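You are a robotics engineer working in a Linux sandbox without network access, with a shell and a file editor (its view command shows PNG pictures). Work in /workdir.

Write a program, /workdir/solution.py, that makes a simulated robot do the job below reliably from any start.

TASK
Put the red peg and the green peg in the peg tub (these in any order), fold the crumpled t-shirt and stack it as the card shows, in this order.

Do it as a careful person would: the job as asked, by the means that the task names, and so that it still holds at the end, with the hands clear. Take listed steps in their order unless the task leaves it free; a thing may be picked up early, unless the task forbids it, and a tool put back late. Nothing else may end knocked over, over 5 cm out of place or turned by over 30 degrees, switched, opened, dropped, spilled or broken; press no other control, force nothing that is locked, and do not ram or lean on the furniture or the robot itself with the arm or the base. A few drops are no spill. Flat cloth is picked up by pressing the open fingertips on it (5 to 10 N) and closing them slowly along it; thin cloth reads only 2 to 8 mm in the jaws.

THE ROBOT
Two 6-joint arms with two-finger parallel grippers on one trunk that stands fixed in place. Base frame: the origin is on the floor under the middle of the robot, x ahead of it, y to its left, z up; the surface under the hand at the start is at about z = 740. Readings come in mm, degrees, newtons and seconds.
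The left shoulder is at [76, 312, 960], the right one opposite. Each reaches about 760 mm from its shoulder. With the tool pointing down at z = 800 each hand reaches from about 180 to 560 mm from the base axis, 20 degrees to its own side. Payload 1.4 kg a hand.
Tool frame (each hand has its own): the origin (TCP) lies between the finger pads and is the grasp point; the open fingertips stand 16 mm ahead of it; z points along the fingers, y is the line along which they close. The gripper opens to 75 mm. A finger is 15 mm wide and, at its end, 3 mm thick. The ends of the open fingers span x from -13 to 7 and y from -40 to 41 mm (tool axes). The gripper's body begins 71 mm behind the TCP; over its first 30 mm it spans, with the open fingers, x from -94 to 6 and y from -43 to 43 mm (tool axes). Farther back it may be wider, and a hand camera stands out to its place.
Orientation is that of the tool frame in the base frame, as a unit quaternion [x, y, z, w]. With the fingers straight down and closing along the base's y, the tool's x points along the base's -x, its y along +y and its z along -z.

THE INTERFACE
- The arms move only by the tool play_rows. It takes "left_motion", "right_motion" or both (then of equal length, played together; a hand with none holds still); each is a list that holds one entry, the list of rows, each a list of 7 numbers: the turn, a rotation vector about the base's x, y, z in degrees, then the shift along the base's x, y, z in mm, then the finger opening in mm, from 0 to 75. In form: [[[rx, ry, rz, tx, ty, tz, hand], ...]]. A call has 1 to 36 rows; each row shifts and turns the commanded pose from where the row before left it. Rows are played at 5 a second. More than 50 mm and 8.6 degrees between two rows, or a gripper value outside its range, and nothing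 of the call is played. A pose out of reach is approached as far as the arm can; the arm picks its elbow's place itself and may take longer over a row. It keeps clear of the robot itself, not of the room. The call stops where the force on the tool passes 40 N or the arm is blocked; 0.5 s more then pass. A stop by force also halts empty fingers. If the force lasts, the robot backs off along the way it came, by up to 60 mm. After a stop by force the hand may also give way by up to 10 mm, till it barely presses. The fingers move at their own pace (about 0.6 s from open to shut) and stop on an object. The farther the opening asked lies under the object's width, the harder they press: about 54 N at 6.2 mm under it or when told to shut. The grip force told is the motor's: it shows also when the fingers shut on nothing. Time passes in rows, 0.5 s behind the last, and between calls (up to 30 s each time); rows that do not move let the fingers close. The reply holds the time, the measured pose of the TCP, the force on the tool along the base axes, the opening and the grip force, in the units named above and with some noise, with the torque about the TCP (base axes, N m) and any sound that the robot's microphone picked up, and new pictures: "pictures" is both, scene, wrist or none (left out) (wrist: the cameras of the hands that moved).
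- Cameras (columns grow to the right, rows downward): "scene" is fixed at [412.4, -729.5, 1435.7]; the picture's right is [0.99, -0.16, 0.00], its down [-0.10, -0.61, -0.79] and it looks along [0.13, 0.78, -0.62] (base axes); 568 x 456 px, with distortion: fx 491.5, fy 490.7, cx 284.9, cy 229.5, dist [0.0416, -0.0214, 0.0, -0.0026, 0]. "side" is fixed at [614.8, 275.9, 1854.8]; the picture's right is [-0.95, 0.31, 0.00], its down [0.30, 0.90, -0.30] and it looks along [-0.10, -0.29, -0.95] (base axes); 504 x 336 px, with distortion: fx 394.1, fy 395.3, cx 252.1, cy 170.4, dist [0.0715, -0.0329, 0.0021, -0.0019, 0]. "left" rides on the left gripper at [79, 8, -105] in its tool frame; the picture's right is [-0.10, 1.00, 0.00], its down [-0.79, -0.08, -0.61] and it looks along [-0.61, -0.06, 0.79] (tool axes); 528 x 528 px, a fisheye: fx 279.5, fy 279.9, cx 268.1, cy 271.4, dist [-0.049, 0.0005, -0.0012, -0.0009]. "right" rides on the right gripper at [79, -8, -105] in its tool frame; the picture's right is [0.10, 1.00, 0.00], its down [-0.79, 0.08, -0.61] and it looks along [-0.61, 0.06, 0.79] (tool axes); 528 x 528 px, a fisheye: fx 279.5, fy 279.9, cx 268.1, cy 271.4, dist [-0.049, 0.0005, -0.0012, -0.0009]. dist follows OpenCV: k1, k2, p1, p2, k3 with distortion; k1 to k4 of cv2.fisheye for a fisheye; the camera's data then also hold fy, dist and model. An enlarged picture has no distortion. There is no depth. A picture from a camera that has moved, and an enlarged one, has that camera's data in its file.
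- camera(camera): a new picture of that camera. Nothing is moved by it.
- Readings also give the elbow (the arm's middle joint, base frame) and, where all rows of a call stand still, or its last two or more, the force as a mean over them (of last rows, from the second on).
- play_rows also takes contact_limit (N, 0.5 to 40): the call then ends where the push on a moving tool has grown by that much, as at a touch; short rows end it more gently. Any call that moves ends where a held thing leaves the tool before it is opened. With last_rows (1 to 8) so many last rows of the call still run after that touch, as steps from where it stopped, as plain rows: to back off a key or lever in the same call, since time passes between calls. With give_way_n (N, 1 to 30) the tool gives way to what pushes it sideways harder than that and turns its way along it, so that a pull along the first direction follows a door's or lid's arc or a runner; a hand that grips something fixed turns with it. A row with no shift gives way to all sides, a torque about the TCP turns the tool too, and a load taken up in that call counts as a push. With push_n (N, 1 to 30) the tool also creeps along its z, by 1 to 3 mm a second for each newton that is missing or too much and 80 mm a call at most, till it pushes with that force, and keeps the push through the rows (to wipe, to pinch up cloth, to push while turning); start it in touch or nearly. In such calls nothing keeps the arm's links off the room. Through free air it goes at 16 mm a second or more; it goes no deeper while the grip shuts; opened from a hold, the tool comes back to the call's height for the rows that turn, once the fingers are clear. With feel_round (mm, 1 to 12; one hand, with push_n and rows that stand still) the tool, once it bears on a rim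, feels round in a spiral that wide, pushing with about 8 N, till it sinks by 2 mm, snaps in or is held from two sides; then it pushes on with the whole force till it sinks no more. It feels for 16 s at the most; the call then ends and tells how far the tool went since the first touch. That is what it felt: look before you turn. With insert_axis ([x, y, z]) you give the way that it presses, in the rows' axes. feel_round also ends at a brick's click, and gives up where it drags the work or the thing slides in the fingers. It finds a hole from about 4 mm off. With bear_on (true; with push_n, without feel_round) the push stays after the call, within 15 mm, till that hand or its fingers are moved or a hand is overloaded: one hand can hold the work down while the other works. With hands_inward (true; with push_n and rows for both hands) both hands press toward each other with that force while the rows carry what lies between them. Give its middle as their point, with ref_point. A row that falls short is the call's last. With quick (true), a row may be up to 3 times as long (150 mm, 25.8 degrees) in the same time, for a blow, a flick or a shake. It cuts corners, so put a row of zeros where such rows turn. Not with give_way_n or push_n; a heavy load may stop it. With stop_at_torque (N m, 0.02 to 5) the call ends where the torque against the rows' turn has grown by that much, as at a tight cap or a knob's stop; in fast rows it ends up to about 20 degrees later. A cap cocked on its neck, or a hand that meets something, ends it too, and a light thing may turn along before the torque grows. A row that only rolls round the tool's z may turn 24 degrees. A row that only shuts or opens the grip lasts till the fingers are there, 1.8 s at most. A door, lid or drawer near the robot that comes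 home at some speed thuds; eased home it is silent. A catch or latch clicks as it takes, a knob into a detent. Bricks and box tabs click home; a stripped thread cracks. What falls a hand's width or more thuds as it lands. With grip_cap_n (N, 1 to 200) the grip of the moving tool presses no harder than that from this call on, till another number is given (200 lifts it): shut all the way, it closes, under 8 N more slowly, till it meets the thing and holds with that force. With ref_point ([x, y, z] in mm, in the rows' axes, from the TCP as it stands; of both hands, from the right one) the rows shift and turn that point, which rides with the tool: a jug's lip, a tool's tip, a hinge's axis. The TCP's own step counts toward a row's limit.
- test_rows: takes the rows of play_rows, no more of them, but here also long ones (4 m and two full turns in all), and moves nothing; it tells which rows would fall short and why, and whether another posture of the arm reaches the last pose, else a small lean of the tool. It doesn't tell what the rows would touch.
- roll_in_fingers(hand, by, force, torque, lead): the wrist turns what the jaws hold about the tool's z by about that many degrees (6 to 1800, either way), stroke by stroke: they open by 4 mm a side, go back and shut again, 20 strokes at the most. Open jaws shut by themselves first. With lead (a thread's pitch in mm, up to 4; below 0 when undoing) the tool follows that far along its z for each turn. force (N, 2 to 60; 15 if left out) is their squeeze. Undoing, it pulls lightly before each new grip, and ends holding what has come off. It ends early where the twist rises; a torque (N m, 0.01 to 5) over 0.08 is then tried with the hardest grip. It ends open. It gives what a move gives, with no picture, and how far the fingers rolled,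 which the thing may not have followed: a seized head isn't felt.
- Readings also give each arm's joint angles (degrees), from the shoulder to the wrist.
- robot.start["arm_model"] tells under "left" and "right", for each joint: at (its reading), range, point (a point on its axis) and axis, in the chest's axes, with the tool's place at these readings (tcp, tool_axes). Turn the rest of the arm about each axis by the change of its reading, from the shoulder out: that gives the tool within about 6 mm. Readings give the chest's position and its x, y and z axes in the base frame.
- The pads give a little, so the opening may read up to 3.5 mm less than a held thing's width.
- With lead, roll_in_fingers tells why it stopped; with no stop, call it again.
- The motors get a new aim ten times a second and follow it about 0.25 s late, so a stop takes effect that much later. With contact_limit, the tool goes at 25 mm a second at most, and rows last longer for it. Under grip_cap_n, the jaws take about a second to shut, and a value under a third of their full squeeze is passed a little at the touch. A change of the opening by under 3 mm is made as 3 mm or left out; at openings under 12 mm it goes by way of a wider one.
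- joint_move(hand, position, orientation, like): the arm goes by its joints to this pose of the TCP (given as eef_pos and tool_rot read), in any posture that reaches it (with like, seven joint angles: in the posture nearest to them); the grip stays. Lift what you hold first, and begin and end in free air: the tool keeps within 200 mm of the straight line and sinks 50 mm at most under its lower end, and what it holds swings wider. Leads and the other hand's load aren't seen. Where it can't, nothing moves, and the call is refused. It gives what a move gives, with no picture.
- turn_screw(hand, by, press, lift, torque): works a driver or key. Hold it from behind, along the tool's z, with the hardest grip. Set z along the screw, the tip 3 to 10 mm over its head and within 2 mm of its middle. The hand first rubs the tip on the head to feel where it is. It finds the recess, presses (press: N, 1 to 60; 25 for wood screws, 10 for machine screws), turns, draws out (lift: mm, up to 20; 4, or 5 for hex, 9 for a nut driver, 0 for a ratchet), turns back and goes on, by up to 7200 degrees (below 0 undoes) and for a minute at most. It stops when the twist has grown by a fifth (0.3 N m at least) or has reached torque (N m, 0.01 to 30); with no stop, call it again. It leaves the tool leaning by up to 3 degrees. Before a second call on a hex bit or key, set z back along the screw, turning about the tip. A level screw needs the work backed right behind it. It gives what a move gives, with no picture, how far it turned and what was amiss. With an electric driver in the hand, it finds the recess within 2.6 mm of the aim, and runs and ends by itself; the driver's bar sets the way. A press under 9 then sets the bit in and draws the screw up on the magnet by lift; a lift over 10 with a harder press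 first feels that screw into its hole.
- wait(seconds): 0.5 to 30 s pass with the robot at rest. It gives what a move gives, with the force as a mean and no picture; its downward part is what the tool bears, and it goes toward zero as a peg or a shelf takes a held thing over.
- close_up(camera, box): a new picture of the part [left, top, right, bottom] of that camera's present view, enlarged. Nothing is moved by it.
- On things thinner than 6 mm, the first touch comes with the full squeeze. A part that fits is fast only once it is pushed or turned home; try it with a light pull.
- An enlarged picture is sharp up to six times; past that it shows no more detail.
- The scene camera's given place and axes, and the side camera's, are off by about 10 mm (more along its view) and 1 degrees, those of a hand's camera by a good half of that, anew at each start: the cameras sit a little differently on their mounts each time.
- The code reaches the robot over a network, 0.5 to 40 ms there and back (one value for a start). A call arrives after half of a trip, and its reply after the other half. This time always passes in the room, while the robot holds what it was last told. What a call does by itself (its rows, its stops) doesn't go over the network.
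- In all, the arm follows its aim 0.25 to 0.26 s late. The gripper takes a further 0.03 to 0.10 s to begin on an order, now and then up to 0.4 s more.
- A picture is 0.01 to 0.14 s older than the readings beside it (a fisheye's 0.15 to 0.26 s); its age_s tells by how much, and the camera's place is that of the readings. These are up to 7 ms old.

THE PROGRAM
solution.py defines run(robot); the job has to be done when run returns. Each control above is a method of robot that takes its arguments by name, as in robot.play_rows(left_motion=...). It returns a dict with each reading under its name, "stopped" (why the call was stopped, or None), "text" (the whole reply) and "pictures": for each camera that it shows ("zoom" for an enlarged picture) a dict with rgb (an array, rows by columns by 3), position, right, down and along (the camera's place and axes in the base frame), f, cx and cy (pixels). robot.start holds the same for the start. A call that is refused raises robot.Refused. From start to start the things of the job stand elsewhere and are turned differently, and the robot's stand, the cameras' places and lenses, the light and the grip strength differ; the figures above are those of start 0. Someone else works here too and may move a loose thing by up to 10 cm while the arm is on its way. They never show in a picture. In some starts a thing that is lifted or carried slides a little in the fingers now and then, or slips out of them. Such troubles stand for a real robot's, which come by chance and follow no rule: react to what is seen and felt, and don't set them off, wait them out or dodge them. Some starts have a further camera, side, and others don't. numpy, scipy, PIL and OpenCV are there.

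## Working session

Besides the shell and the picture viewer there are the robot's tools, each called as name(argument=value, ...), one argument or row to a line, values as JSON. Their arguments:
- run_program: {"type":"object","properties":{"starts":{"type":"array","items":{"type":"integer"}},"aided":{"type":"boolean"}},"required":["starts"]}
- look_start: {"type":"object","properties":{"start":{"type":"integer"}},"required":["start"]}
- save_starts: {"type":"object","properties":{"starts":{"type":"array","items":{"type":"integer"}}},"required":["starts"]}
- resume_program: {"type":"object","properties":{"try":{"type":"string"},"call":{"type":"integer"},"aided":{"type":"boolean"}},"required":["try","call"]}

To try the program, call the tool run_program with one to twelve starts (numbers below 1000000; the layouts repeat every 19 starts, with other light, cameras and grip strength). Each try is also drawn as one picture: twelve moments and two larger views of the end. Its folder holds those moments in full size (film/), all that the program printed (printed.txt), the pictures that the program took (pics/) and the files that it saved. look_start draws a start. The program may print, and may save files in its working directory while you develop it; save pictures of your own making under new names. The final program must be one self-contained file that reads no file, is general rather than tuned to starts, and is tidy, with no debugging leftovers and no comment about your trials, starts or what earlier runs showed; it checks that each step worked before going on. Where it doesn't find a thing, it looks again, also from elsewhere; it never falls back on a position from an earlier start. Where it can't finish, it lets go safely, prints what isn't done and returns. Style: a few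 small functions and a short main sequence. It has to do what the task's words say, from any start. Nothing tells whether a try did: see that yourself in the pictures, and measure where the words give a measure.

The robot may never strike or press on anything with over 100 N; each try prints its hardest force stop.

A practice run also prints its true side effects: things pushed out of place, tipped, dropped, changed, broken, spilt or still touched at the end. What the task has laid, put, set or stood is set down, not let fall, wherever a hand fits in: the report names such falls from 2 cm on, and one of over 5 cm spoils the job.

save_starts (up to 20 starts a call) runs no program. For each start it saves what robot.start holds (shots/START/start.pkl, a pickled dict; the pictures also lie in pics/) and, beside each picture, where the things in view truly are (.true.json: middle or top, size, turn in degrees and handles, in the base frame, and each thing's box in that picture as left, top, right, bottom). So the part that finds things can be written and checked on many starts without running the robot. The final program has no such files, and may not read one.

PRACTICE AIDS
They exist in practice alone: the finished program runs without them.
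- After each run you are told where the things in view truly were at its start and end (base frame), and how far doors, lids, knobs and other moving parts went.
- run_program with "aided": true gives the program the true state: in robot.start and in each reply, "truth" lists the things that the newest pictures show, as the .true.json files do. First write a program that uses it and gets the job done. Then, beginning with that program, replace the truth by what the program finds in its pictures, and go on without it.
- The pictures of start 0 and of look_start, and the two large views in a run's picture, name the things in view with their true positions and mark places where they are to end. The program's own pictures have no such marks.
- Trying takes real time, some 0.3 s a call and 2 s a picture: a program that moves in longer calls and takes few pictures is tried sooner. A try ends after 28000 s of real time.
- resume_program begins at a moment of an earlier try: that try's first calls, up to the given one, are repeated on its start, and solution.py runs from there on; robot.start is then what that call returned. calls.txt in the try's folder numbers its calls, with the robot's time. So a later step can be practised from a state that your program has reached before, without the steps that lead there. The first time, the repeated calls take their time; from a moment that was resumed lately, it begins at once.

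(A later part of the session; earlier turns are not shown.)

run_program(
  starts=[7],
  aided=true,
)

```text
start 7: the program ran to its end; ended at 27 s after 22 calls; force stops 0; side effects: school tee is still touched; picture: runs/003_start7/film.png
truly, at the start (base frame, mm): red peg middle [656.0, 147.0, 747.0], turned -7.0 degrees; peg tub top [588.0, -114.0, 744.0], turned -103.0 degrees; green peg middle [392.0, -62.0, 747.0], turned -124.0 degrees; yellow t-shirt middle [483.0, -253.0, 768.0], its own corners (two of the hem, then the upper outer ends) [[471.0, -308.0, 741.0], [395.0, -222.0, 742.0], [392.0, -229.0, 742.0], [533.0, -267.0, 741.0]], the middle of its top edge [528.0, -193.0, 745.0], 19% lying open; peg tub middle [588.0, -114.0, 762.0], turned -103.0 degrees; folded yellow t-shirt middle [339.0, 109.0, 771.0], turned -86.0 degrees; folded yellow t-shirt middle [352.0, 104.0, 750.0], turned -89.0 degrees
truly, at the end (base frame, mm): red peg middle [656.0, 147.0, 747.0], turned -7.0 degrees; peg tub top [588.0, -114.0, 744.0], turned -103.0 degrees; green peg middle [392.0, -62.0, 747.0], turned -124.0 degrees; yellow t-shirt middle [425.0, -257.0, 827.0], its own corners (two of the hem, then the upper outer ends) [[421.0, -283.0, 742.0], [373.0, -310.0, 790.0], [371.0, -296.0, 780.0], [530.0, -265.0, 741.0]], the middle of its top edge [411.0, -188.0, 745.0], 18% lying open; peg tub middle [588.0, -114.0, 762.0], turned -103.0 degrees; folded yellow t-shirt middle [339.0, 109.0, 771.0], turned -86.0 degrees; folded yellow t-shirt middle [352.0, 104.0, 750.0], turned -89.0 degrees
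ce: [0.7, -0.7, -1.3]
right_moment: [0.05, -0.09, 0.01]
right_grip_width: 2.0
right_finger_force: 10.7
right_joint angles: [7.1, 30.2, 0.0, 62.6, 86.9, 89.6, 7.1]
right_elbow: [212.0, -280.9, 1188.1]
right hand out of reach, approached as far as the arm can: row 8 (row 8: joint 4 at its end (1 is at the shoulder); short by 29.0 mm and 0.0 degrees)
right joints allow a turn about the tool's z of: [110.0, -130.0]
chest position: [0.1, -0.1, 960.0]
chest axes: [[1.0, 0.0, 0.0], [0.0, 1.0, 0.0], [0.0, 0.0, 1.0]] [{'name': 'red peg', 'centre': [656.0, 147.0, 747.0], 'size': [72.0, 21.0, 15.0], 'yaw': -7.0, 'tilt': 0, 'foot_top_z': [740.0, 755.0]}, {'name': 'peg tub', 'top': [588.0, -114.0, 744.0], 'size': [112.0, 82.0], 'yaw': -103.0}, {'name': 'green peg', 'centre': [392.0, -62.0, 747.0], 'size': [72.0, 21.0, 15.0], 'yaw': -124.0, 'tilt': 0, 'foot_top_z': [740.0, 755.0]}, {'name': 'yellow t-shirt', 'centre': [425.0, -256.0, 826.0], 'corners': [[383.0, -165.0, 750.0], [307.0, -222.0, 784.0], [536.0, -325.0, 749.0], [552.0, -255.0, 754.0]], 'top_z': 986.0, 'own_corners': [[421.0, -283.0, 742.0], [373.0, -307.0, 788.0], [371.0, -292.0, 779.0], [530.0, -265.0, 741.0]], 'lies_open': 0.18, 'neck': [411.0, -188.0, 745.0]}, {'name': 'peg tub', 'centre': [588.0, -114.0, 762.0], 'size': [130.0, 100.0, 45.0], 'yaw': -103.0, 'tilt': 0, 'foot_top_z': [740.0, 785.0]}, {'name': 'folded yellow t-shirt', 'centre': [339.0, 109.0, 771.0], 'size': [189.0, 229.0, 21.0], 'yaw': -86.0, 'tilt': 0, 'foot_top_z': [761.0, 782.0]}, {'name': 'folded yellow t-shirt', 'centre': [352.0, 104.0, 750.0], 'size': [189.0, 229.0, 21.0], 'yaw': -89.0, 'tilt': 0, 'foot_top_z': [738.0, 762.0]}]
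0.866302490234375
1.2712886333465576 taken
10.815989971160889 time_s: 26.5
left_eef_pos: [287.6, 419.7, 976.5]
left_tool_rot: [0.0, 1.0, 0.004, 0.001]
left_force: [-0.6, 0.1, 0.2]
left_mean force: [-0.1, -0.04, -0.04]
left_moment: [0.01, 0.06, -0.03]
left_grip_width: 75.1
left_finger_force: 0.1
left_joint angles: [-23.6, 5.1, 0.0, 100.0, 74.6, 90.3, -23.6]
left_elbow: [99.8, 316.9, 1223.0]
right_eef_pos: [415.3, -248.8, 996.0]
right_tool_rot: [0.0, 1.0, 0.004, 0.003]
right_force: [-0.3, -0.6, -0.6]
right_mean force: [-0.69, -0.53, -1.69]
right_moment: [0.02, -0.07, 0.04]
right_grip_width: 2.0
right_finger_force: 10.5
right_joint angles: [7.1, 30.2, 0.0, 62.4, 86.9, 89.6, 7.1]
right_elbow: [212.0, -280.9, 1188.1]
chest position: [0.1, -0.1, 960.0]
chest axes: [[1.0, 0.0, 0.0], [0.0, 1.0, 0.0], [0.0, 0.0, 1.0]]
```

View /workdir/runs/003_start7/film.png

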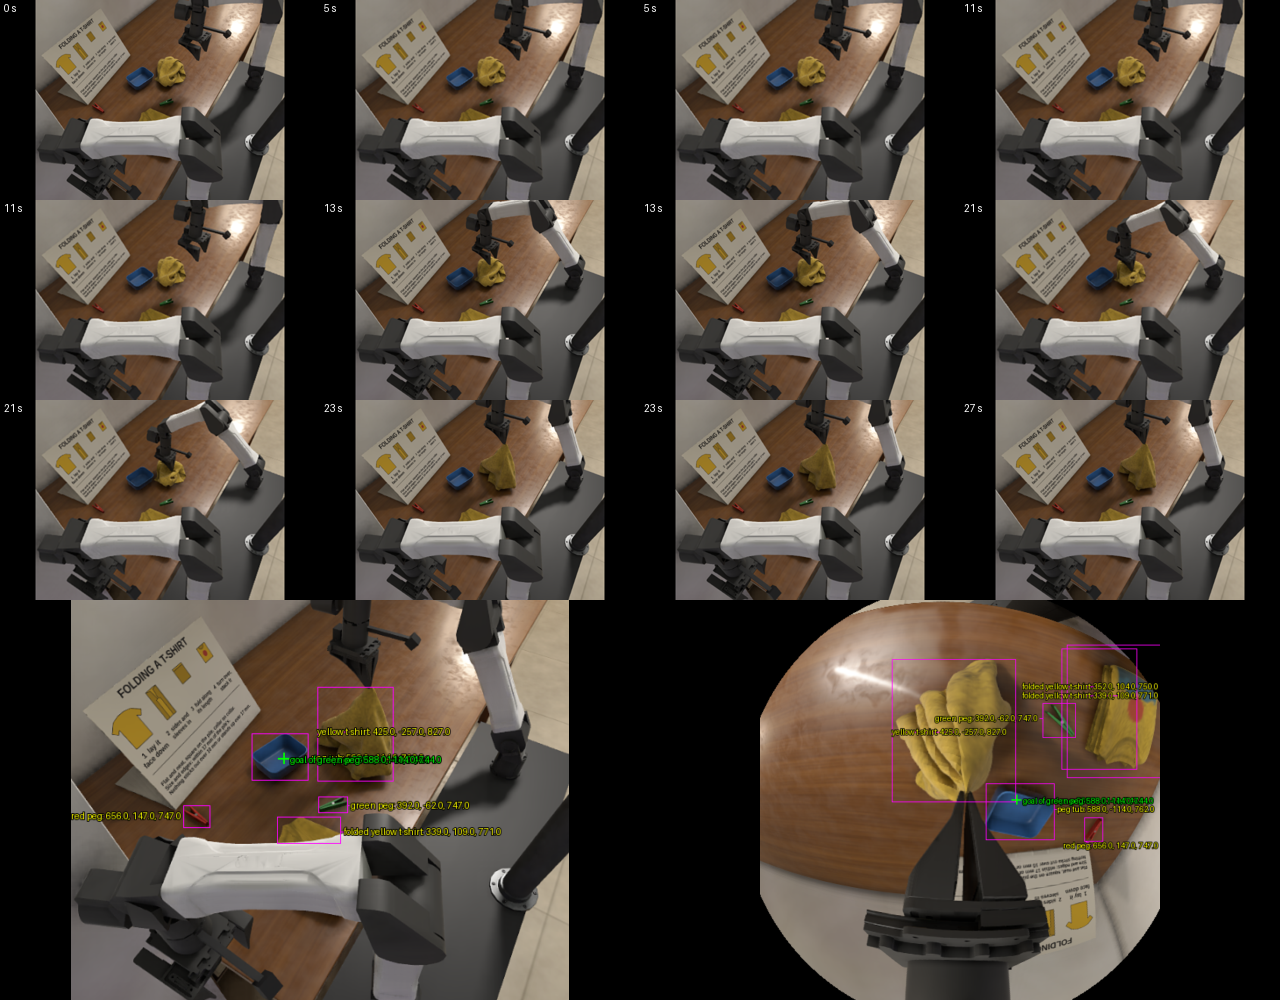

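```bash
cd /workdir; cat > my/cam.py <<'E'
import numpy as np, cv2, json
def load(png):
    p=json.load(open(png[:-4]+'.json')); p={k:(np.array(v) if isinstance(v,list) else v) for k,v in p.items()}
    p['rgb']=cv2.imread(png)[:,:,::-1].copy(); return p
def project(p,X):
    d=np.asarray(X,float)-p['position']
    x,y,z=d@p['right'],d@p['down'],d@p['along']
    k=p.get('dist')
    if p.get('model')=='fisheye':
        r=np.hypot(x,y)+1e-9; t=np.arctan2(r,z); t2=t*t
        s=t*(1+t2*(k[0]+t2*(k[1]+t2*(k[2]+t2*k[3]))))/r
        u,v=x*s,y*s; bad=t>1.05
    else:
        bad=z<10; z=np.maximum(z,10); u,v=x/z,y/z
        if k is not None:
            r2=u*u+v*v; bad=bad|(r2>1.2); s=1+r2*(k[0]+r2*(k[1]+r2*k[4]))
            u,v=u*s+2*k[2]*u*v+k[3]*(r2+2*u*u), v*s+k[2]*(r2+2*v*v)+2*k[3]*u*v
    u=u*p['f']+p['cx']; v=v*p.get('fy',p['f'])+p['cy']
    return np.stack([np.where(bad,-99,u),np.where(bad,-99,v)],-1)
def top(p,z=740,x0=-50,x1=1000,y0=-800,y1=700,s=3):
    xs=np.arange(x1,x0,-s); ys=np.arange(y1,y0,-s)
    X,Y=np.meshgrid(xs,ys,indexing='ij')
    uv=project(p,np.stack([X,Y,np.full(X.shape,z)],-1)).astype(np.float32)
    return cv2.remap(p['rgb'],uv[...,0],uv[...,1],cv2.INTER_LINEAR)
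def sheet(ims,cols,path,labels=None):
    h=max(i.shape[0] for i in ims); w=max(i.shape[1] for i in ims)
    rows=(len(ims)+cols-1)//cols
    c=np.zeros((rows*h,cols*w,3),np.uint8)
    for n,i in enumerate(ims):
        i=np.ascontiguousarray(i)
        if i.ndim==2: i=np.dstack([i]*3)
        if labels: cv2.putText(i,str(labels[n]),(4,18),0,0.6,(255,255,255),2)
        c[n//cols*h:n//cols*h+i.shape[0],n%cols*w:n%cols*w+i.shape[1]]=i
    cv2.imwrite(path,c[:,:,::-1])
E
cat > my/tops.py <<'E'
import sys; sys.path.insert(0,'my')
from cam import *
ims=[]
S=4
for i in range(19):
    a=[top(load(f'shots/{i}/pics/000_{c}.png'),s=S) for c in ('right','side','scene')]
    im=a[0].copy()
    dark=(im.max(2)<60)
    for b in a[1:]:
        im[dark]=b[dark]; dark=(im.max(2)<60)
    f=lambda x,y:(int((700-y)/S),int((1000-x)/S))
    for y in (300,-300):
        for r in (535,700): cv2.circle(im,f(60,y),int(r/S),(0,255,255) if r==535 else (255,0,255),1)
        cv2.circle(im,f(60,y),3,(255,255,255),-1)
    ims.append(im)
sheet(ims,5,'my/a.png',list(range(19)))
E
python3 my/tops.py
```

```text
(no output)
```

View /workdir/my/a.png

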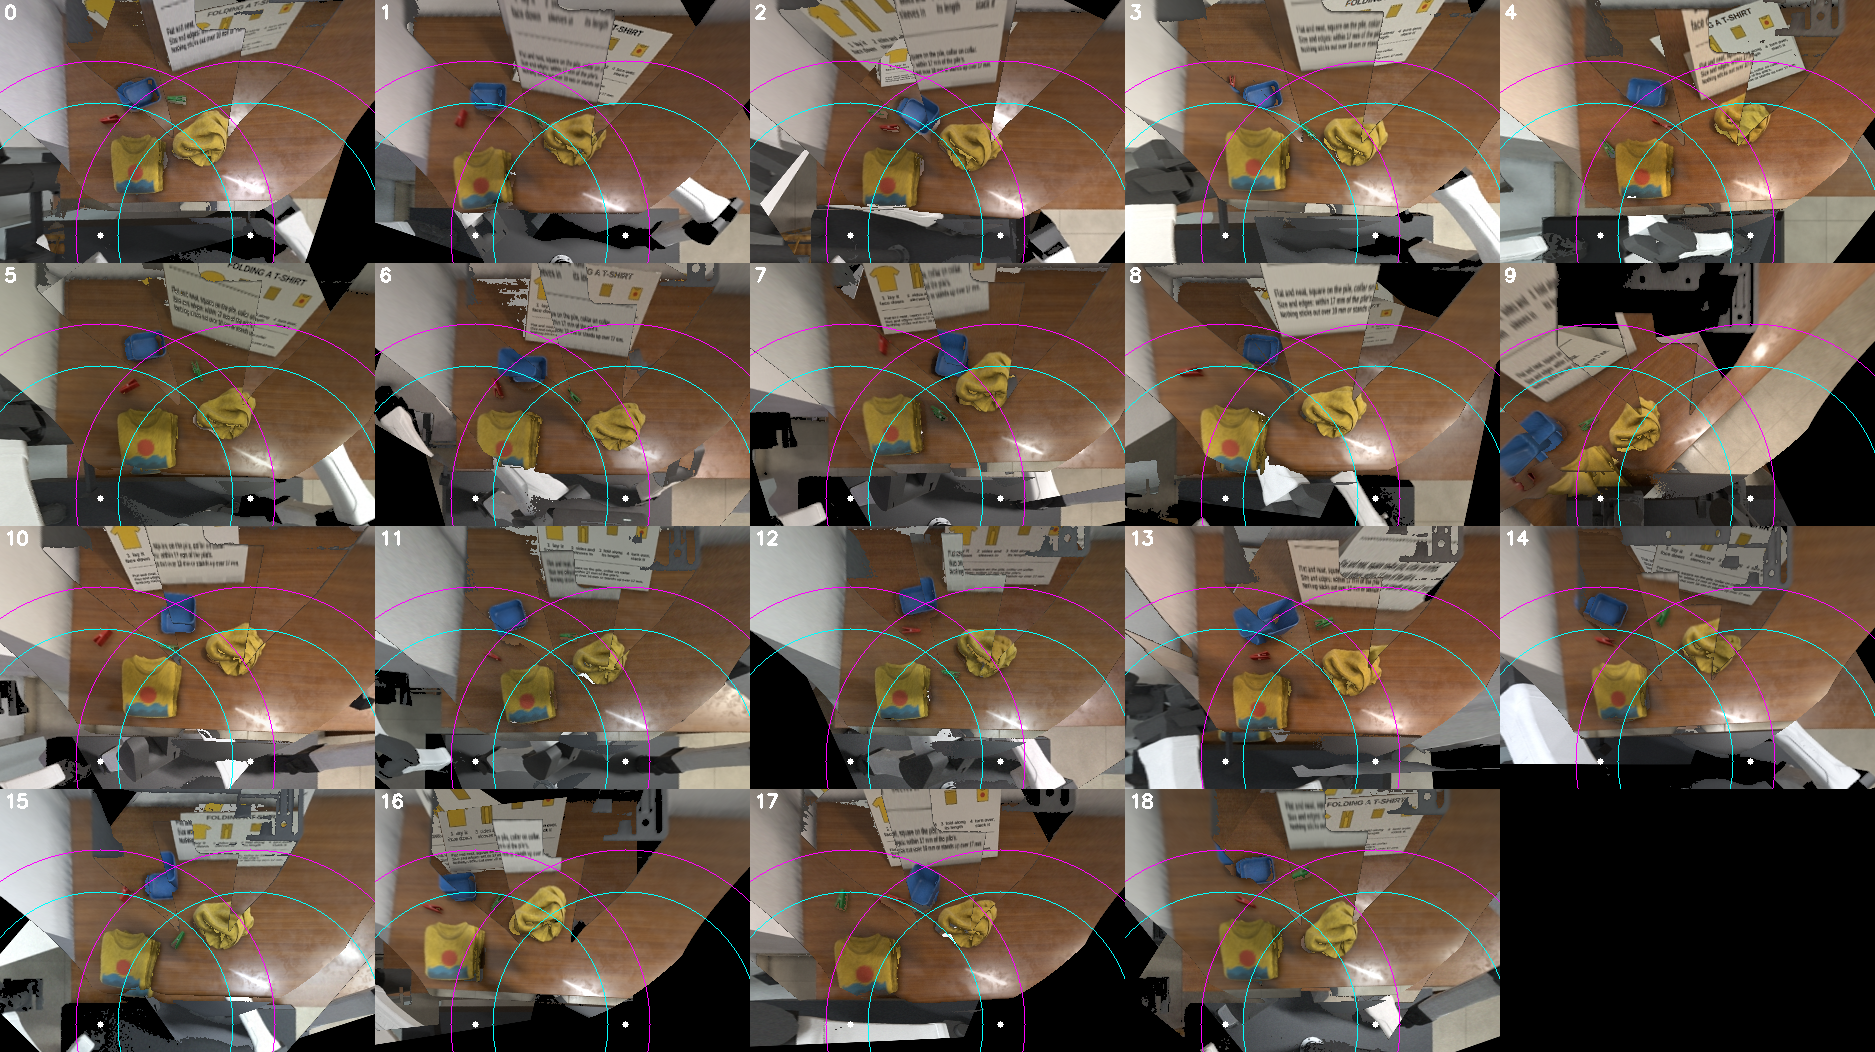

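```bash
cd /workdir
cat > my/motion.py <<'E'
import time
import numpy as np
from scipy.spatial.transform import Rotation as Rot

TABLE = 740.0
BASE = {'left': np.array([60.0, 300.0, 960.0]), 'right': np.array([60.0, -300.0, 960.0])}
DOWN = np.diag([-1.0, 1.0, -1.0])


def tool(yaw, tilt=0.0, lean=0.0):
    """Tool axes: fingers down, tipped by tilt toward the heading yaw, closing across it."""
    return Rot.from_euler('ZYX', [yaw, -tilt, lean], degrees=True).as_matrix() @ DOWN


def joints(hand, pos, rot):
    """Shoulder, elbow, wrist pitch, lean and roll (degrees), and the stretch of the arm (mm)."""
    x, z = rot[:, 0], rot[:, 2]
    w = pos - 166.3 * z - 44.0 * x - BASE[hand]
    r = np.hypot(w[0], w[1])
    out = np.array([w[0], w[1], 0]) / r
    side = np.array([-out[1], out[0], 0])
    pitch = np.arctan2(z @ out, -z[2])
    lean = np.degrees(np.arcsin(np.clip(z @ side, -1, 1)))
    back = -(np.cos(pitch) * out + [0, 0, np.sin(pitch)])
    roll = np.degrees(np.arctan2(np.cross(back, x) @ -z, back @ x))
    a, b = r - 20 - 74 * np.sin(pitch), w[2] + 74 * np.cos(pitch)
    d = np.hypot(a, b)
    bend = np.arccos(np.clip((d * d - 264 ** 2 - 252.2 ** 2) / (2 * 264 * 252.2), -1, 1))
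    shoulder = np.degrees(np.arctan2(a, b) - np.arctan2(252.2 * np.sin(bend), 264 + 252.2 * np.cos(bend)))
    elbow = np.degrees(bend) + 13.8
    return np.degrees(np.arctan2(out[1], out[0])), shoulder, elbow, 180 - np.degrees(pitch) - shoulder - elbow, lean, roll, d


def slack(hand, pos, rot):
    """How far (degrees, or mm of stretch halved) the pose lies inside the arm's limits."""
    turn, shoulder, elbow, wrist, lean, roll, d = joints(hand, np.asarray(pos, float), rot)
    return min(shoulder + 60, 115 - shoulder, 165 - elbow, 87 - abs(wrist), 80 - abs(lean), 116 - abs(roll), (514 - d) / 2, 120 - abs(turn))


def bearing(hand, pos):
    return np.degrees(np.arctan2(pos[1] - BASE[hand][1], pos[0] - BASE[hand][0]))


def easy(hand, pos, yaw=None, want=0.0, margin=4):
    """The reachable tool axes at pos whose tilt is nearest to the wanted one."""
    yaw = bearing(hand, pos) if yaw is None else yaw
    rots = [tool(yaw, t) for t in sorted(range(-30, 126, 2), key=lambda t: abs(t - want))]
    return next((r for r in rots if slack(hand, pos, r) >= margin), None) if any(slack(hand, pos, r) >= margin for r in rots) else max(rots, key=lambda r: slack(hand, pos, r))


class Arms:
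    def __init__(self, robot):
        self.robot, self.last = robot, robot.start
        self.aim = {h: self.pose(h) for h in BASE}
        self.grip = {h: (75.0 if self.width(h) > 70 else 0.0 if self.width(h) < 12 else self.width(h)) for h in BASE}
        self.t0 = time.time()

    def pose(self, hand):
        return np.array(self.last[hand + '_eef_pos'], float), Rot.from_quat(self.last[hand + '_tool_rot']).as_matrix()

    def width(self, hand):
        return self.last[hand + '_grip_width']

    def play(self, paths, **options):
        """paths: for each hand a list of (position, axes, opening), one for each row."""
        n = max(map(len, paths.values()))
        for first in range(0, n, 36):
            motion = {}
            for hand, path in paths.items():
                rows = []
                for i in range(first, min(n, first + 36)):
                    pos, rot, grip = path[min(i, len(path) - 1)]
                    p0, r0 = self.aim[hand]
                    rows.append([*Rot.from_matrix(rot @ r0.T).as_rotvec(degrees=True), *(pos - p0), grip])
                    self.aim[hand], self.grip[hand] = (np.array(pos, float), rot), grip
                motion[hand + '_motion'] = [np.array(rows).tolist()]
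            self.last = self.robot.play_rows(**motion, **options)
            odd = [l for l in self.last['text'].split('\n') if not any(l.startswith(k) for k in ('time_s', 'left_', 'right_', 'chest', 'left joints allow', 'right joints allow'))]
            print('  [%.0f|%.0f]' % (self.last['time_s'], time.time() - self.t0), *['%s %s e%s w%.1f f%.0f F%s' % (h[0], np.round(self.pose(h)[0]), np.round(self.pose(h)[0] - self.aim[h][0]), self.width(h), self.last[h + '_finger_force'], np.round(self.last[h + '_force'])) for h in paths], self.last['stopped'] or '', *odd, flush=True)
            for hand in paths:
                if self.last['stopped'] or 'push_n' in options or np.linalg.norm(self.pose(hand)[0] - self.aim[hand][0]) > 15:
                    self.aim[hand] = self.pose(hand)
            if self.last['stopped']:
                break
        return self.last

    def move(self, step=45.0, **legs):
        """Each hand goes through its list of (position, axes, opening) waypoints, leg by leg together."""
        options = {k: legs.pop(k) for k in list(legs) if k not in BASE}
        legs = {h: (w if isinstance(w, list) else [w]) for h, w in legs.items()}
        paths = {h: [] for h in legs}
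        at = {h: (*self.aim[h], self.grip[h]) for h in legs}
        for i in range(max(map(len, legs.values()))):
            to = {}
            for h, w in legs.items():
                pos, rot, grip = w[min(i, len(w) - 1)]
                to[h] = (at[h][0] if pos is None else np.array(pos, float), at[h][1] if rot is None else rot, at[h][2] if grip is None else grip)
            turn = {h: Rot.from_matrix(to[h][1] @ at[h][1].T).as_rotvec() for h in legs}
            n = int(np.ceil(max(1, *(max(np.linalg.norm(to[h][0] - at[h][0]) / step, np.degrees(np.linalg.norm(turn[h])) / (8.4 * max(1, step / 50))) for h in legs))))
            for h in legs:
                for s in np.arange(1, n + 1) / n:
                    paths[h].append((at[h][0] + s * (to[h][0] - at[h][0]), Rot.from_rotvec(s * turn[h]).as_matrix() @ at[h][1], at[h][2] + s * (to[h][2] - at[h][2])))
            at = to
        return self.play(paths, **options)
E
cat > my/t1.py <<'E'
import sys,pickle; sys.path.insert(0,'my')
from motion import *
for i in (0,5,9):
    d=pickle.load(open(f'shots/{i}/start.pkl','rb'))
    for h in BASE:
        print(np.round(joints(h,np.array(d[h+'_eef_pos']),Rot.from_quat(d[h+'_tool_rot']).as_matrix()),1), d[h+'_joint angles'])
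print('feasible tilt range, radial heading: rows z, cols r')
for z in (756,850,950,1050,1150,1250,1350,1400):
    s=''
    for r in (150,200,300,400,500,550,600,650,700,740):
        ok=[t for t in range(-60,140,2) if slack('right',[60+r,-300,z],tool(0,t))>=0]
        s+='%11s'%((f'{ok[0]}..{ok[-1]}') if ok else '-')
    print(z,s)
E
python3 my/t1.py
```

```text
[ 36.7   5.2 100.1  74.4   0.8 -36.5 376.6] [-36.7, 5.1, 0.0, 100.2, 74.3, 90.8, -36.6]
[ 3.350e+01  2.000e+01  8.190e+01  7.820e+01 -2.000e-01 -3.310e+01
  4.277e+02] [33.4, 20.0, 0.0, 81.9, 78.3, 90.2, 33.2]
[ 4.420e+01  1.600e+00  9.560e+01  8.240e+01  3.000e-01 -4.410e+01
  3.903e+02] [-44.3, 1.5, 0.0, 95.6, 82.4, 90.3, -44.2]
[ 2.60e+01  7.40e+00  8.87e+01  8.38e+01 -3.00e-01 -2.59e+01  4.10e+02] [26.0, 7.5, 0.0, 88.6, 83.9, 90.3, 25.9]
[-1.900e+00 -4.800e+00  1.021e+02  8.280e+01 -3.000e-01  1.400e+00
  3.706e+02] [1.9, -4.8, 0.0, 102.1, 82.8, 89.7, 1.5]
[ 5.020e+01  2.950e+01  6.800e+01  8.230e+01  3.000e-01 -4.990e+01
  4.595e+02] [50.2, 29.5, 0.0, 68.0, 82.4, 89.8, 50.0]
feasible tilt range, radial heading: rows z, cols r
756     -60..12    -60..22    -40..48    -20..68      4..78     16..84     28..92    40..102    54..112     72..98
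850     -60..30    -50..36    -30..54    -14..78      8..86     20..92     30..96    42..104    56..126    70..114
950     -30..38    -24..50    -14..70     -2..92     16..96    28..100    38..106    50..112    62..124    74..126
1050      12..48      8..58      8..92    16..108    30..110    40..112    50..116    60..122    72..136    84..132
1150      38..64     32..74    30..116    34..122    48..122    56..124    64..128    74..134    86..138   100..130
1250      58..74     54..92    50..138    54..136    66..136    72..138    80..138    90..138   106..138          -
1350           -    74..118    72..138    78..138    86..138    94..138   102..138   116..138          -          -
1400           -    84..138    84..138    88..138    98..138   104..138   114..138          -          -          -
```

```bash
cd /workdir; cat > my/build.sh <<'E'
#!/bin/bash
cd /workdir; cat "$@" > solution.py; python3 -c "import ast;ast.parse(open('solution.py').read())"; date
E
chmod +x my/build.sh
cat > my/e1.py <<'E'

import pickle
def thing(r,name):
    return [t for t in r['truth'] if t['name']==name and 'centre' in t][0]
def run(robot):
    print('wall',time.strftime('%X'))
    A=Arms(robot); log=[]
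    sh=np.array(thing(robot.start,'yellow t-shirt')['centre'])
    def snap(cams):
        for c in cams:
            r=robot.camera(camera=c); p=r['pictures'][c]
            log.append(dict(cam=c,pic=p,last={k:v for k,v in A.last.items() if k!='pictures'}))
    A.move(left=((260,300,1000),tool(0),75))
    P=[((300,250,1000),0,0,0),((400,250,900),0,0,0),((400,250,900),60,0,0),((400,250,900),-60,0,0),((500,250,860),0,25,0),((450,200,1000),-20,15,0),((330,200,850),0,-15,0),((260,330,1000),0,0,0)]
    Q=[((330,-120,1000),20,0,0),((400,-100,900),20,0,0),((400,-150,900),80,0,0),((400,-150,900),-40,0,0),((500,-100,880),20,25,0),((450,-200,1000),20,15,0),((330,-150,880),20,-15,0),((330,-300,1000),0,0,0)]
    for (p,a,t,l),(q,b,u,m) in zip(P,Q):
        A.move(left=(p,tool(a,t,l),75),right=(q,tool(b,u,m),75))
        snap(['left','right'])
    snap(['scene','side'])
    pickle.dump(log,open('calib.pkl','wb'))
    A.move(right=[((sh[0],sh[1],880),tool(0),50),((sh[0],sh[1],790),tool(0),50)])
    A.move(right=(None,None,0))
    hi=np.array([400,-250,1300.])
    A.move(right=[((sh[0],sh[1],950),tool(0,10),0),((400,-250,1150),tool(8,50),0),(hi,tool(8,80),0)],left=((300,200,950),tool(-80,30),75))
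    snap(['scene','side','left']); print(thing(A.last,'yellow t-shirt'))
    A.move(right=[((400,-120,1200),tool(20,60),0),((400,-300,980),tool(0,20),0),((400,-550,800),tool(-35,0),0)])
    snap(['scene','side','left','right']); print(thing(A.last,'yellow t-shirt'))
    print('wall',time.strftime('%X'))
E
my/build.sh my/motion.py my/e1.py
```

```text
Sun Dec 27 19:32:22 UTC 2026
```

run_program(
  starts=[3,13,18,0],
  aided=true,
)

```text
start 3: the program ran to its end; ended at 33 s after 38 calls; force stops 0; side effects: school tee is still touched; picture: runs/004_start3/film.png
truly, at the start (base frame, mm): red peg middle [661.0, 269.0, 747.0], turned 1.0 degrees; peg tub top [607.0, 151.0, 744.0], turned -76.0 degrees; green peg middle [460.0, -35.0, 747.0], turned -133.0 degrees; yellow t-shirt middle [430.0, -224.0, 768.0], its own corners (two of the hem, then the upper outer ends) [[395.0, -268.0, 741.0], [365.0, -157.0, 742.0], [359.0, -162.0, 742.0], [469.0, -259.0, 741.0]], the middle of its top edge [497.0, -191.0, 745.0], 19% lying open; folded yellow t-shirt middle [336.0, 130.0, 771.0], turned -87.0 degrees; folded yellow t-shirt middle [349.0, 125.0, 750.0], turned -89.0 degrees
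truly, at the end (base frame, mm): red peg middle [661.0, 269.0, 747.0], turned 1.0 degrees; peg tub top [607.0, 151.0, 744.0], turned -76.0 degrees; green peg middle [460.0, -35.0, 747.0], turned -133.0 degrees; yellow t-shirt middle [404.0, -427.0, 764.0], its own corners (two of the hem, then the upper outer ends) [[375.0, -377.0, 747.0], [340.0, -362.0, 749.0], [339.0, -357.0, 745.0], [435.0, -360.0, 747.0]], the middle of its top edge [447.0, -333.0, 753.0], 22% lying open; folded yellow t-shirt middle [336.0, 130.0, 771.0], turned -87.0 degrees; folded yellow t-shirt middle [349.0, 125.0, 750.0], turned -89.0 degrees; peg tub middle [607.0, 151.0, 762.0], turned -76.0 degrees
wall 19:32:58
  [1|1] l [260. 302. 999.] e[ 0.  2. -1.] w75.2 f0 F[4. 1. 3.]  the left forearm leant on something, up to 4 N
  [2|2] l [301. 250. 999.] e[ 1.  0. -1.] w75.2 f0 F[-4.  2. -3.] r [ 329. -121. 1000.] e[-1. -1.  0.] w75.2 f0 F[-5. -5. -4.] 
  [4|5] l [399. 247. 900.] e[-1. -3. -0.] w75.2 f0 F[-4. -0.  1.] r [398. -99. 902.] e[-2.  1.  2.] w75.2 f0 F[-6. -4. -1.] 
  [6|9] l [400. 249. 898.] e[ 0. -1. -2.] w75.2 f0 F[ 5.  0. -0.] r [ 400. -148.  898.] e[ 0.  2. -2.] w75.2 f0 F[4. 2. 1.] 
  [10|18] l [400. 250. 898.] e[-0.  0. -2.] w75.2 f0 F[ 2. -1.  0.] r [ 400. -149.  898.] e[-0.  1. -2.] w75.2 f0 F[3. 0. 0.] 
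  [12|24] l [501. 249. 862.] e[ 1. -1.  2.] w75.2 f0 F[-2.  1.  0.] r [ 500. -103.  882.] e[ 0. -3.  2.] w75.2 f0 F[-7. -4. -1.] 
  [13|29] l [449. 200. 999.] e[-1.  0. -1.] w75.2 f0 F[-7.  2. -4.] r [ 449. -199.  996.] e[-1.  1. -4.] w75.2 f0 F[ 1.  0. -1.] 
  [15|35] l [331. 199. 854.] e[ 1. -1.  4.] w75.2 f0 F[1. 0. 1.] r [ 332. -152.  880.] e[ 2. -2. -0.] w75.2 f0 F[4. 1. 2.] 
  [17|41] l [257. 328. 998.] e[-3. -2. -2.] w75.2 f0 F[-0. -0. -2.] r [ 330. -299.  994.] e[ 0.  1. -6.] w75.2 f0 F[-3.  1. -4.] 
  [19|62] r [ 432. -224.  792.] e[2. 0. 2.] w50.0 f0 F[3. 0. 1.] 
  [24|121] r [ 431. -224.  790.] e[1. 0. 0.] w3.2 f16 F[-0. -1. -0.] 
  [29|189] r [ 401. -250. 1293.] e[ 1.  0. -7.] w3.2 f17 F[-1. -1. -6.] l [299. 201. 953.] e[-1.  1.  3.] w75.2 f0 F[1. 0. 0.] 
{'name': 'yellow t-shirt', 'centre': [434.0, -249.0, 1155.0], 'corners': [[452.0, -161.0, 1072.0], [360.0, -203.0, 1134.0], [406.0, -319.0, 1137.0], [528.0, -302.0, 1064.0]], 'top_z': 1300.0, 'own_corners': [[406.0, -274.0, 1084.0], [372.0, -230.0, 1075.0], [396.0, -226.0, 1029.0], [471.0, -324.0, 1033.0]], 'lies_open': 0.14, 'neck': [465.0, -209.0, 1078.0]}
  [33|261] r [ 395. -548.  803.] e[-5.  2.  3.] w3.2 f16 F[-7.  6.  1.] 
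{'name': 'yellow t-shirt', 'centre': [403.0, -426.0, 764.0], 'corners': [[352.0, -308.0, 763.0], [315.0, -429.0, 759.0], [411.0, -555.0, 781.0], [482.0, -328.0, 752.0]], 'top_z': 802.0, 'own_corners': [[375.0, -376.0, 747.0], [340.0, -362.0, 749.0], [339.0, -357.0, 745.0], [435.0, -360.0, 747.0]], 'lies_open': 0.22, 'neck': [447.0, -332.0, 753.0]}
wall 19:37:27

start 13: the program ran to its end; ended at 29 s after 38 calls; force stops 0; side effects: school tee is still touched; picture: runs/004_start13/film.png
truly, at the start (base frame, mm): red peg middle [458.0, 167.0, 747.0], turned -80.0 degrees; peg tub top [564.0, 155.0, 744.0], turned -69.0 degrees; green peg middle [591.0, -87.0, 747.0], turned 108.0 degrees; yellow t-shirt middle [398.0, -207.0, 768.0], its own corners (two of the hem, then the upper outer ends) [[356.0, -245.0, 741.0], [347.0, -129.0, 742.0], [340.0, -133.0, 742.0], [430.0, -249.0, 741.0]], the middle of its top edge [471.0, -187.0, 745.0], 19% lying open; folded yellow t-shirt middle [278.0, 148.0, 771.0], turned -89.0 degrees; folded yellow t-shirt middle [289.0, 140.0, 750.0], turned -92.0 degrees; peg tub middle [564.0, 155.0, 762.0], turned -69.0 degrees
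truly, at the end (base frame, mm): red peg middle [458.0, 167.0, 747.0], turned -80.0 degrees; peg tub top [564.0, 155.0, 744.0], turned -69.0 degrees; green peg middle [591.0, -87.0, 747.0], turned 108.0 degrees; yellow t-shirt middle [405.0, -429.0, 763.0], its own corners (two of the hem, then the upper outer ends) [[380.0, -379.0, 756.0], [322.0, -373.0, 742.0], [354.0, -342.0, 741.0], [449.0, -337.0, 747.0]], the middle of its top edge [422.0, -331.0, 759.0], 24% lying open; folded yellow t-shirt middle [278.0, 148.0, 771.0], turned -89.0 degrees; folded yellow t-shirt middle [289.0, 140.0, 750.0], turned -92.0 degrees; peg tub middle [564.0, 155.0, 762.0], turned -69.0 degrees
wall 19:32:57
  [2|1] l [ 263.  299. 1000.] e[ 3. -1.  0.] w74.9 f0 F[ 3. -1.  2.] 
  [3|2] l [ 299.  252. 1000.] e[-1.  2.  0.] w74.9 f0 F[-3.  1. -2.] r [ 331. -119. 1000.] e[ 1.  1. -0.] w74.9 f0 F[-4. -3. -3.] 
  [4|6] l [398. 250. 900.] e[-2. -0. -0.] w74.9 f0 F[-6.  0. -1.] r [397. -99. 902.] e[-3.  1.  2.] w74.9 f0 F[2. 2. 0.] 
  [6|10] l [399. 249. 898.] e[-1. -1. -2.] w74.9 f0 F[-3. -0. -2.] r [ 399. -147.  898.] e[-1.  3. -2.] w74.9 f0 F[7. 4. 0.] 
  [10|18] l [400. 250. 898.] e[-0. -0. -2.] w74.9 f0 F[-2. -0. -0.] r [ 399. -149.  899.] e[-1.  1. -1.] w74.9 f0 F[6. 3. 1.] 
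  [12|23] l [500. 247. 863.] e[ 0. -3.  3.] w74.9 f0 F[-3.  1.  1.] r [ 501. -102.  884.] e[ 1. -2.  4.] w74.9 f0 F[-8. -4.  0.] 
  [14|27] l [ 449.  201. 1002.] e[-1.  1.  2.] w74.9 f0 F[-1.  0. -1.] r [ 450. -200.  998.] e[-0. -0. -2.] w74.9 f0 F[-1.  0. -2.] 
  [15|31] l [331. 200. 851.] e[1. 0. 1.] w74.9 f0 F[ 5. -0.  0.] r [ 332. -151.  884.] e[ 2. -1.  4.] w74.9 f0 F[2. 1. 1.] 
  [17|36] l [263. 328. 999.] e[ 3. -2. -1.] w74.9 f0 F[4. 2. 2.] r [ 329. -299.  998.] e[-1.  1. -2.] w74.9 f0 F[ 1.  1. -2.] 
  [19|59] r [ 401. -209.  793.] e[ 3. -2.  3.] w49.5 f0 F[-1. -1.  2.] 
  [20|80] r [ 399. -209.  791.] e[ 1. -2.  1.] w3.1 f58 F[-2.  0.  0.] 
  [25|124] r [ 400. -252. 1290.] e[  0.  -2. -10.] w3.1 f58 F[-1.  0.  0.] l [299. 201. 951.] e[-1.  1.  1.] w74.9 f0 F[0. 1. 1.] 
{'name': 'yellow t-shirt', 'centre': [430.0, -250.0, 1153.0], 'corners': [[433.0, -154.0, 1075.0], [351.0, -278.0, 1130.0], [409.0, -334.0, 1138.0], [529.0, -275.0, 1060.0]], 'top_z': 1298.0, 'own_corners': [[394.0, -297.0, 1081.0], [365.0, -211.0, 1076.0], [408.0, -239.0, 1029.0], [480.0, -309.0, 1028.0]], 'lies_open': 0.14, 'neck': [449.0, -207.0, 1079.0]}
  [29|188] r [ 400. -551.  798.] e[ 0. -1. -2.] w3.1 f57 F[-6.  4.  0.] 
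{'name': 'yellow t-shirt', 'centre': [405.0, -429.0, 763.0], 'corners': [[338.0, -324.0, 759.0], [310.0, -460.0, 751.0], [416.0, -558.0, 776.0], [511.0, -355.0, 745.0]], 'top_z': 798.0, 'own_corners': [[380.0, -379.0, 756.0], [322.0, -373.0, 742.0], [354.0, -342.0, 741.0], [449.0, -337.0, 747.0]], 'lies_open': 0.24, 'neck': [422.0, -330.0, 759.0]}
wall 19:36:12

start 18: the program ran to its end; ended at 33 s after 38 calls; force stops 0; side effects: school tee is still touched; picture: runs/004_start18/film.png
truly, at the start (base frame, mm): red peg middle [522.0, 191.0, 747.0], turned 64.0 degrees; peg tub top [669.0, 175.0, 744.0], turned -83.0 degrees; green peg middle [620.0, -22.0, 747.0], turned -67.0 degrees; yellow t-shirt middle [403.0, -144.0, 768.0], its own corners (two of the hem, then the upper outer ends) [[401.0, -200.0, 741.0], [311.0, -127.0, 742.0], [309.0, -134.0, 742.0], [455.0, -149.0, 741.0]], the middle of its top edge [438.0, -77.0, 745.0], 19% lying open; folded yellow t-shirt middle [337.0, 170.0, 771.0], turned -91.0 degrees; folded yellow t-shirt middle [347.0, 161.0, 750.0], turned -93.0 degrees
truly, at the end (base frame, mm): red peg middle [522.0, 191.0, 747.0], turned 64.0 degrees; peg tub top [669.0, 175.0, 744.0], turned -83.0 degrees; green peg middle [620.0, -22.0, 747.0], turned -67.0 degrees; yellow t-shirt middle [422.0, -432.0, 761.0], its own corners (two of the hem, then the upper outer ends) [[412.0, -446.0, 741.0], [379.0, -378.0, 747.0], [366.0, -290.0, 741.0], [499.0, -353.0, 741.0]], the middle of its top edge [423.0, -350.0, 751.0], 30% lying open; folded yellow t-shirt middle [337.0, 170.0, 771.0], turned -91.0 degrees; folded yellow t-shirt middle [347.0, 161.0, 750.0], turned -93.0 degrees; peg tub middle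 [669.0, 175.0, 762.0], turned -83.0 degrees
wall 19:32:56
  [1|1] l [ 260.  300. 1002.] e[-0.  0.  2.] w75.0 f0 F[1. 1. 0.] 
  [2|2] l [ 298.  250. 1001.] e[-2.  0.  1.] w75.0 f0 F[-5.  2. -4.] r [ 329. -118. 1000.] e[-1.  2.  0.] w75.0 f0 F[-7. -5. -5.] 
  [4|5] l [399. 250. 900.] e[-1. -0. -0.] w75.0 f0 F[-5.  0. -1.] r [398. -99. 899.] e[-2.  1. -1.] w75.0 f0 F[-5. -3. -1.] 
  [6|9] l [400. 249. 899.] e[-0. -1. -1.] w75.0 f0 F[ 5. -0.  1.] r [ 399. -149.  898.] e[-1.  1. -2.] w75.0 f0 F[3. 2. 0.] 
  [10|16] l [400. 250. 898.] e[ 0.  0. -2.] w75.0 f0 F[ 6. -1.  1.] r [ 399. -149.  898.] e[-1.  1. -2.] w75.0 f0 F[6. 3. 1.] 
  [12|21] l [500. 249. 862.] e[-0. -1.  2.] w75.0 f0 F[-2. -2.  1.] r [ 498. -102.  880.] e[-2. -2. -0.] w75.0 f0 F[-0. -0.  2.] 
  [13|26] l [ 450.  202. 1002.] e[-0.  2.  2.] w75.0 f0 F[-9.  1. -4.] r [ 452. -199.  996.] e[ 2.  1. -4.] w75.0 f0 F[-0.  0. -1.] 
  [15|30] l [331. 201. 853.] e[1. 1. 3.] w75.0 f0 F[ 3. -1.  0.] r [ 332. -151.  883.] e[ 2. -1.  3.] w75.0 f0 F[-6. -4.  0.] 
  [16|35] l [261. 327. 998.] e[ 1. -3. -2.] w75.0 f0 F[-1. -2. -3.] r [ 328. -300.  998.] e[-2.  0. -2.] w75.0 f0 F[-1.  1. -3.] 
  [18|60] r [ 406. -144.  794.] e[ 4. -0.  4.] w50.0 f0 F[3. 2. 1.] 
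  [24|121] r [ 405. -144.  793.] e[ 2. -0.  3.] w3.6 f18 F[1. 0. 1.] 
  [28|188] r [ 401. -252. 1290.] e[  1.  -2. -10.] w3.6 f18 F[-2. -0. -6.] l [300. 199. 952.] e[-0. -1.  2.] w75.0 f0 F[ 0. -0.  1.] 
{'name': 'yellow t-shirt', 'centre': [441.0, -247.0, 1160.0], 'corners': [[467.0, -145.0, 1086.0], [370.0, -207.0, 1043.0], [422.0, -328.0, 1130.0], [498.0, -314.0, 1216.0]], 'top_z': 1305.0, 'own_corners': [[467.0, -333.0, 1145.0], [439.0, -298.0, 1075.0], [412.0, -279.0, 998.0], [487.0, -209.0, 1068.0]], 'lies_open': 0.13, 'neck': [450.0, -262.0, 1065.0]}
  [33|262] r [ 401. -548.  801.] e[1. 2. 1.] w3.5 f18 F[-8.  5. -0.] 
{'name': 'yellow t-shirt', 'centre': [422.0, -431.0, 761.0], 'corners': [[367.0, -286.0, 748.0], [299.0, -334.0, 750.0], [431.0, -566.0, 779.0], [565.0, -360.0, 759.0]], 'top_z': 806.0, 'own_corners': [[412.0, -445.0, 741.0], [379.0, -378.0, 747.0], [366.0, -289.0, 741.0], [499.0, -353.0, 741.0]], 'lies_open': 0.3, 'neck': [423.0, -349.0, 751.0]}
wall 19:37:24

start 0: the program ran to its end; ended at 34 s after 38 calls; force stops 0; side effects: school tee is still touched; picture: runs/004_start0/film.png
truly, at the start (base frame, mm): red peg middle [528.0, 279.0, 747.0], turned -81.0 degrees; peg tub top [612.0, 145.0, 744.0], turned -69.0 degrees; green peg middle [588.0, 2.0, 747.0], turned -97.0 degrees; yellow t-shirt middle [423.0, -103.0, 768.0], its own corners (two of the hem, then the upper outer ends) [[411.0, -158.0, 741.0], [335.0, -71.0, 742.0], [332.0, -78.0, 742.0], [473.0, -118.0, 741.0]], the middle of its top edge [469.0, -44.0, 745.0], 19% lying open; folded yellow t-shirt middle [338.0, 155.0, 771.0], turned -91.0 degrees; folded yellow t-shirt middle [348.0, 145.0, 750.0], turned -93.0 degrees; peg tub middle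 [612.0, 145.0, 762.0], turned -69.0 degrees
truly, at the end (base frame, mm): red peg middle [528.0, 279.0, 747.0], turned -81.0 degrees; peg tub top [612.0, 145.0, 744.0], turned -69.0 degrees; green peg middle [588.0, 2.0, 747.0], turned -97.0 degrees; yellow t-shirt middle [404.0, -415.0, 761.0], its own corners (two of the hem, then the upper outer ends) [[432.0, -411.0, 742.0], [322.0, -376.0, 742.0], [344.0, -355.0, 741.0], [498.0, -347.0, 741.0]], the middle of its top edge [449.0, -335.0, 757.0], 32% lying open; folded yellow t-shirt middle [338.0, 155.0, 771.0], turned -91.0 degrees; folded yellow t-shirt middle [348.0, 145.0, 750.0], turned -93.0 degrees; peg tub middle [612.0, 145.0, 762.0], turned -69.0 degrees
wall 19:32:59
  [2|1] l [ 260.  300. 1001.] e[ 0. -0.  1.] w75.0 f0 F[ 0.  0. -2.] 
  [3|2] l [ 297.  251. 1001.] e[-3.  1.  1.] w75.0 f0 F[-5.  3. -3.] r [ 330. -119. 1000.] e[ 0.  1. -0.] w75.0 f0 F[-4. -2. -2.] 
  [4|6] l [396. 246. 900.] e[-4. -4.  0.] w75.0 f0 F[-7.  1. -1.] r [ 400. -100.  899.] e[ 0. -0. -1.] w75.0 f0 F[-6. -4. -1.] 
  [6|10] l [400. 248. 898.] e[ 0. -2. -2.] w75.0 f0 F[ 2.  1. -0.] r [ 400. -149.  899.] e[-0.  1. -1.] w75.0 f0 F[ 3.  2. -0.] 
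  [10|17] l [399. 251. 899.] e[-1.  1. -1.] w75.0 f0 F[-1. -1. -1.] r [ 400. -148.  899.] e[-0.  2. -1.] w75.0 f0 F[4. 1. 1.] 
  [12|23] l [500. 247. 863.] e[ 0. -3.  3.] w75.0 f0 F[2. 1. 1.] r [ 501. -102.  883.] e[ 1. -2.  3.] w75.0 f0 F[-2. -1.  0.] 
  [14|28] l [ 452.  203. 1002.] e[2. 3. 2.] w75.0 f0 F[-6.  2. -4.] r [ 451. -197.  998.] e[ 1.  3. -2.] w75.0 f0 F[-1.  1. -2.] 
  [16|32] l [331. 201. 852.] e[1. 1. 2.] w75.0 f0 F[-6.  1.  0.] r [ 330. -150.  885.] e[-0.  0.  5.] w75.0 f0 F[-4. -2.  1.] 
  [17|37] l [260. 328. 997.] e[-0. -2. -3.] w75.0 f0 F[-1. -2. -2.] r [ 331. -300.  998.] e[ 1.  0. -2.] w75.0 f0 F[ 1.  0. -0.] 
  [20|59] r [ 426. -102.  793.] e[4. 1. 3.] w50.0 f0 F[5. 2. 1.] 
  [25|118] r [ 424. -102.  791.] e[1. 1. 1.] w2.5 f12 F[-2. -0.  0.] 
  [30|179] r [ 401. -250. 1293.] e[ 1.  0. -7.] w2.5 f12 F[-3. -1. -7.] l [299. 201. 953.] e[-1.  1.  3.] w75.0 f0 F[0. 1. 1.] 
{'name': 'yellow t-shirt', 'centre': [425.0, -246.0, 1156.0], 'corners': [[321.0, -205.0, 1073.0], [341.0, -297.0, 1131.0], [498.0, -300.0, 1160.0], [529.0, -175.0, 1098.0]], 'top_z': 1310.0, 'own_corners': [[488.0, -307.0, 1119.0], [378.0, -308.0, 1077.0], [383.0, -291.0, 1032.0], [509.0, -234.0, 1066.0]], 'lies_open': 0.16, 'neck': [422.0, -199.0, 1080.0]}
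  [34|247] r [ 397. -547.  800.] e[-3.  3.  0.] w2.5 f12 F[-9.  5.  1.] 
{'name': 'yellow t-shirt', 'centre': [403.0, -414.0, 761.0], 'corners': [[334.0, -305.0, 771.0], [277.0, -431.0, 756.0], [417.0, -557.0, 787.0], [551.0, -349.0, 761.0]], 'top_z': 799.0, 'own_corners': [[431.0, -411.0, 742.0], [322.0, -376.0, 742.0], [344.0, -355.0, 741.0], [498.0, -347.0, 741.0]], 'lies_open': 0.32, 'neck': [449.0, -334.0, 756.0]}
wall 19:37:16
```

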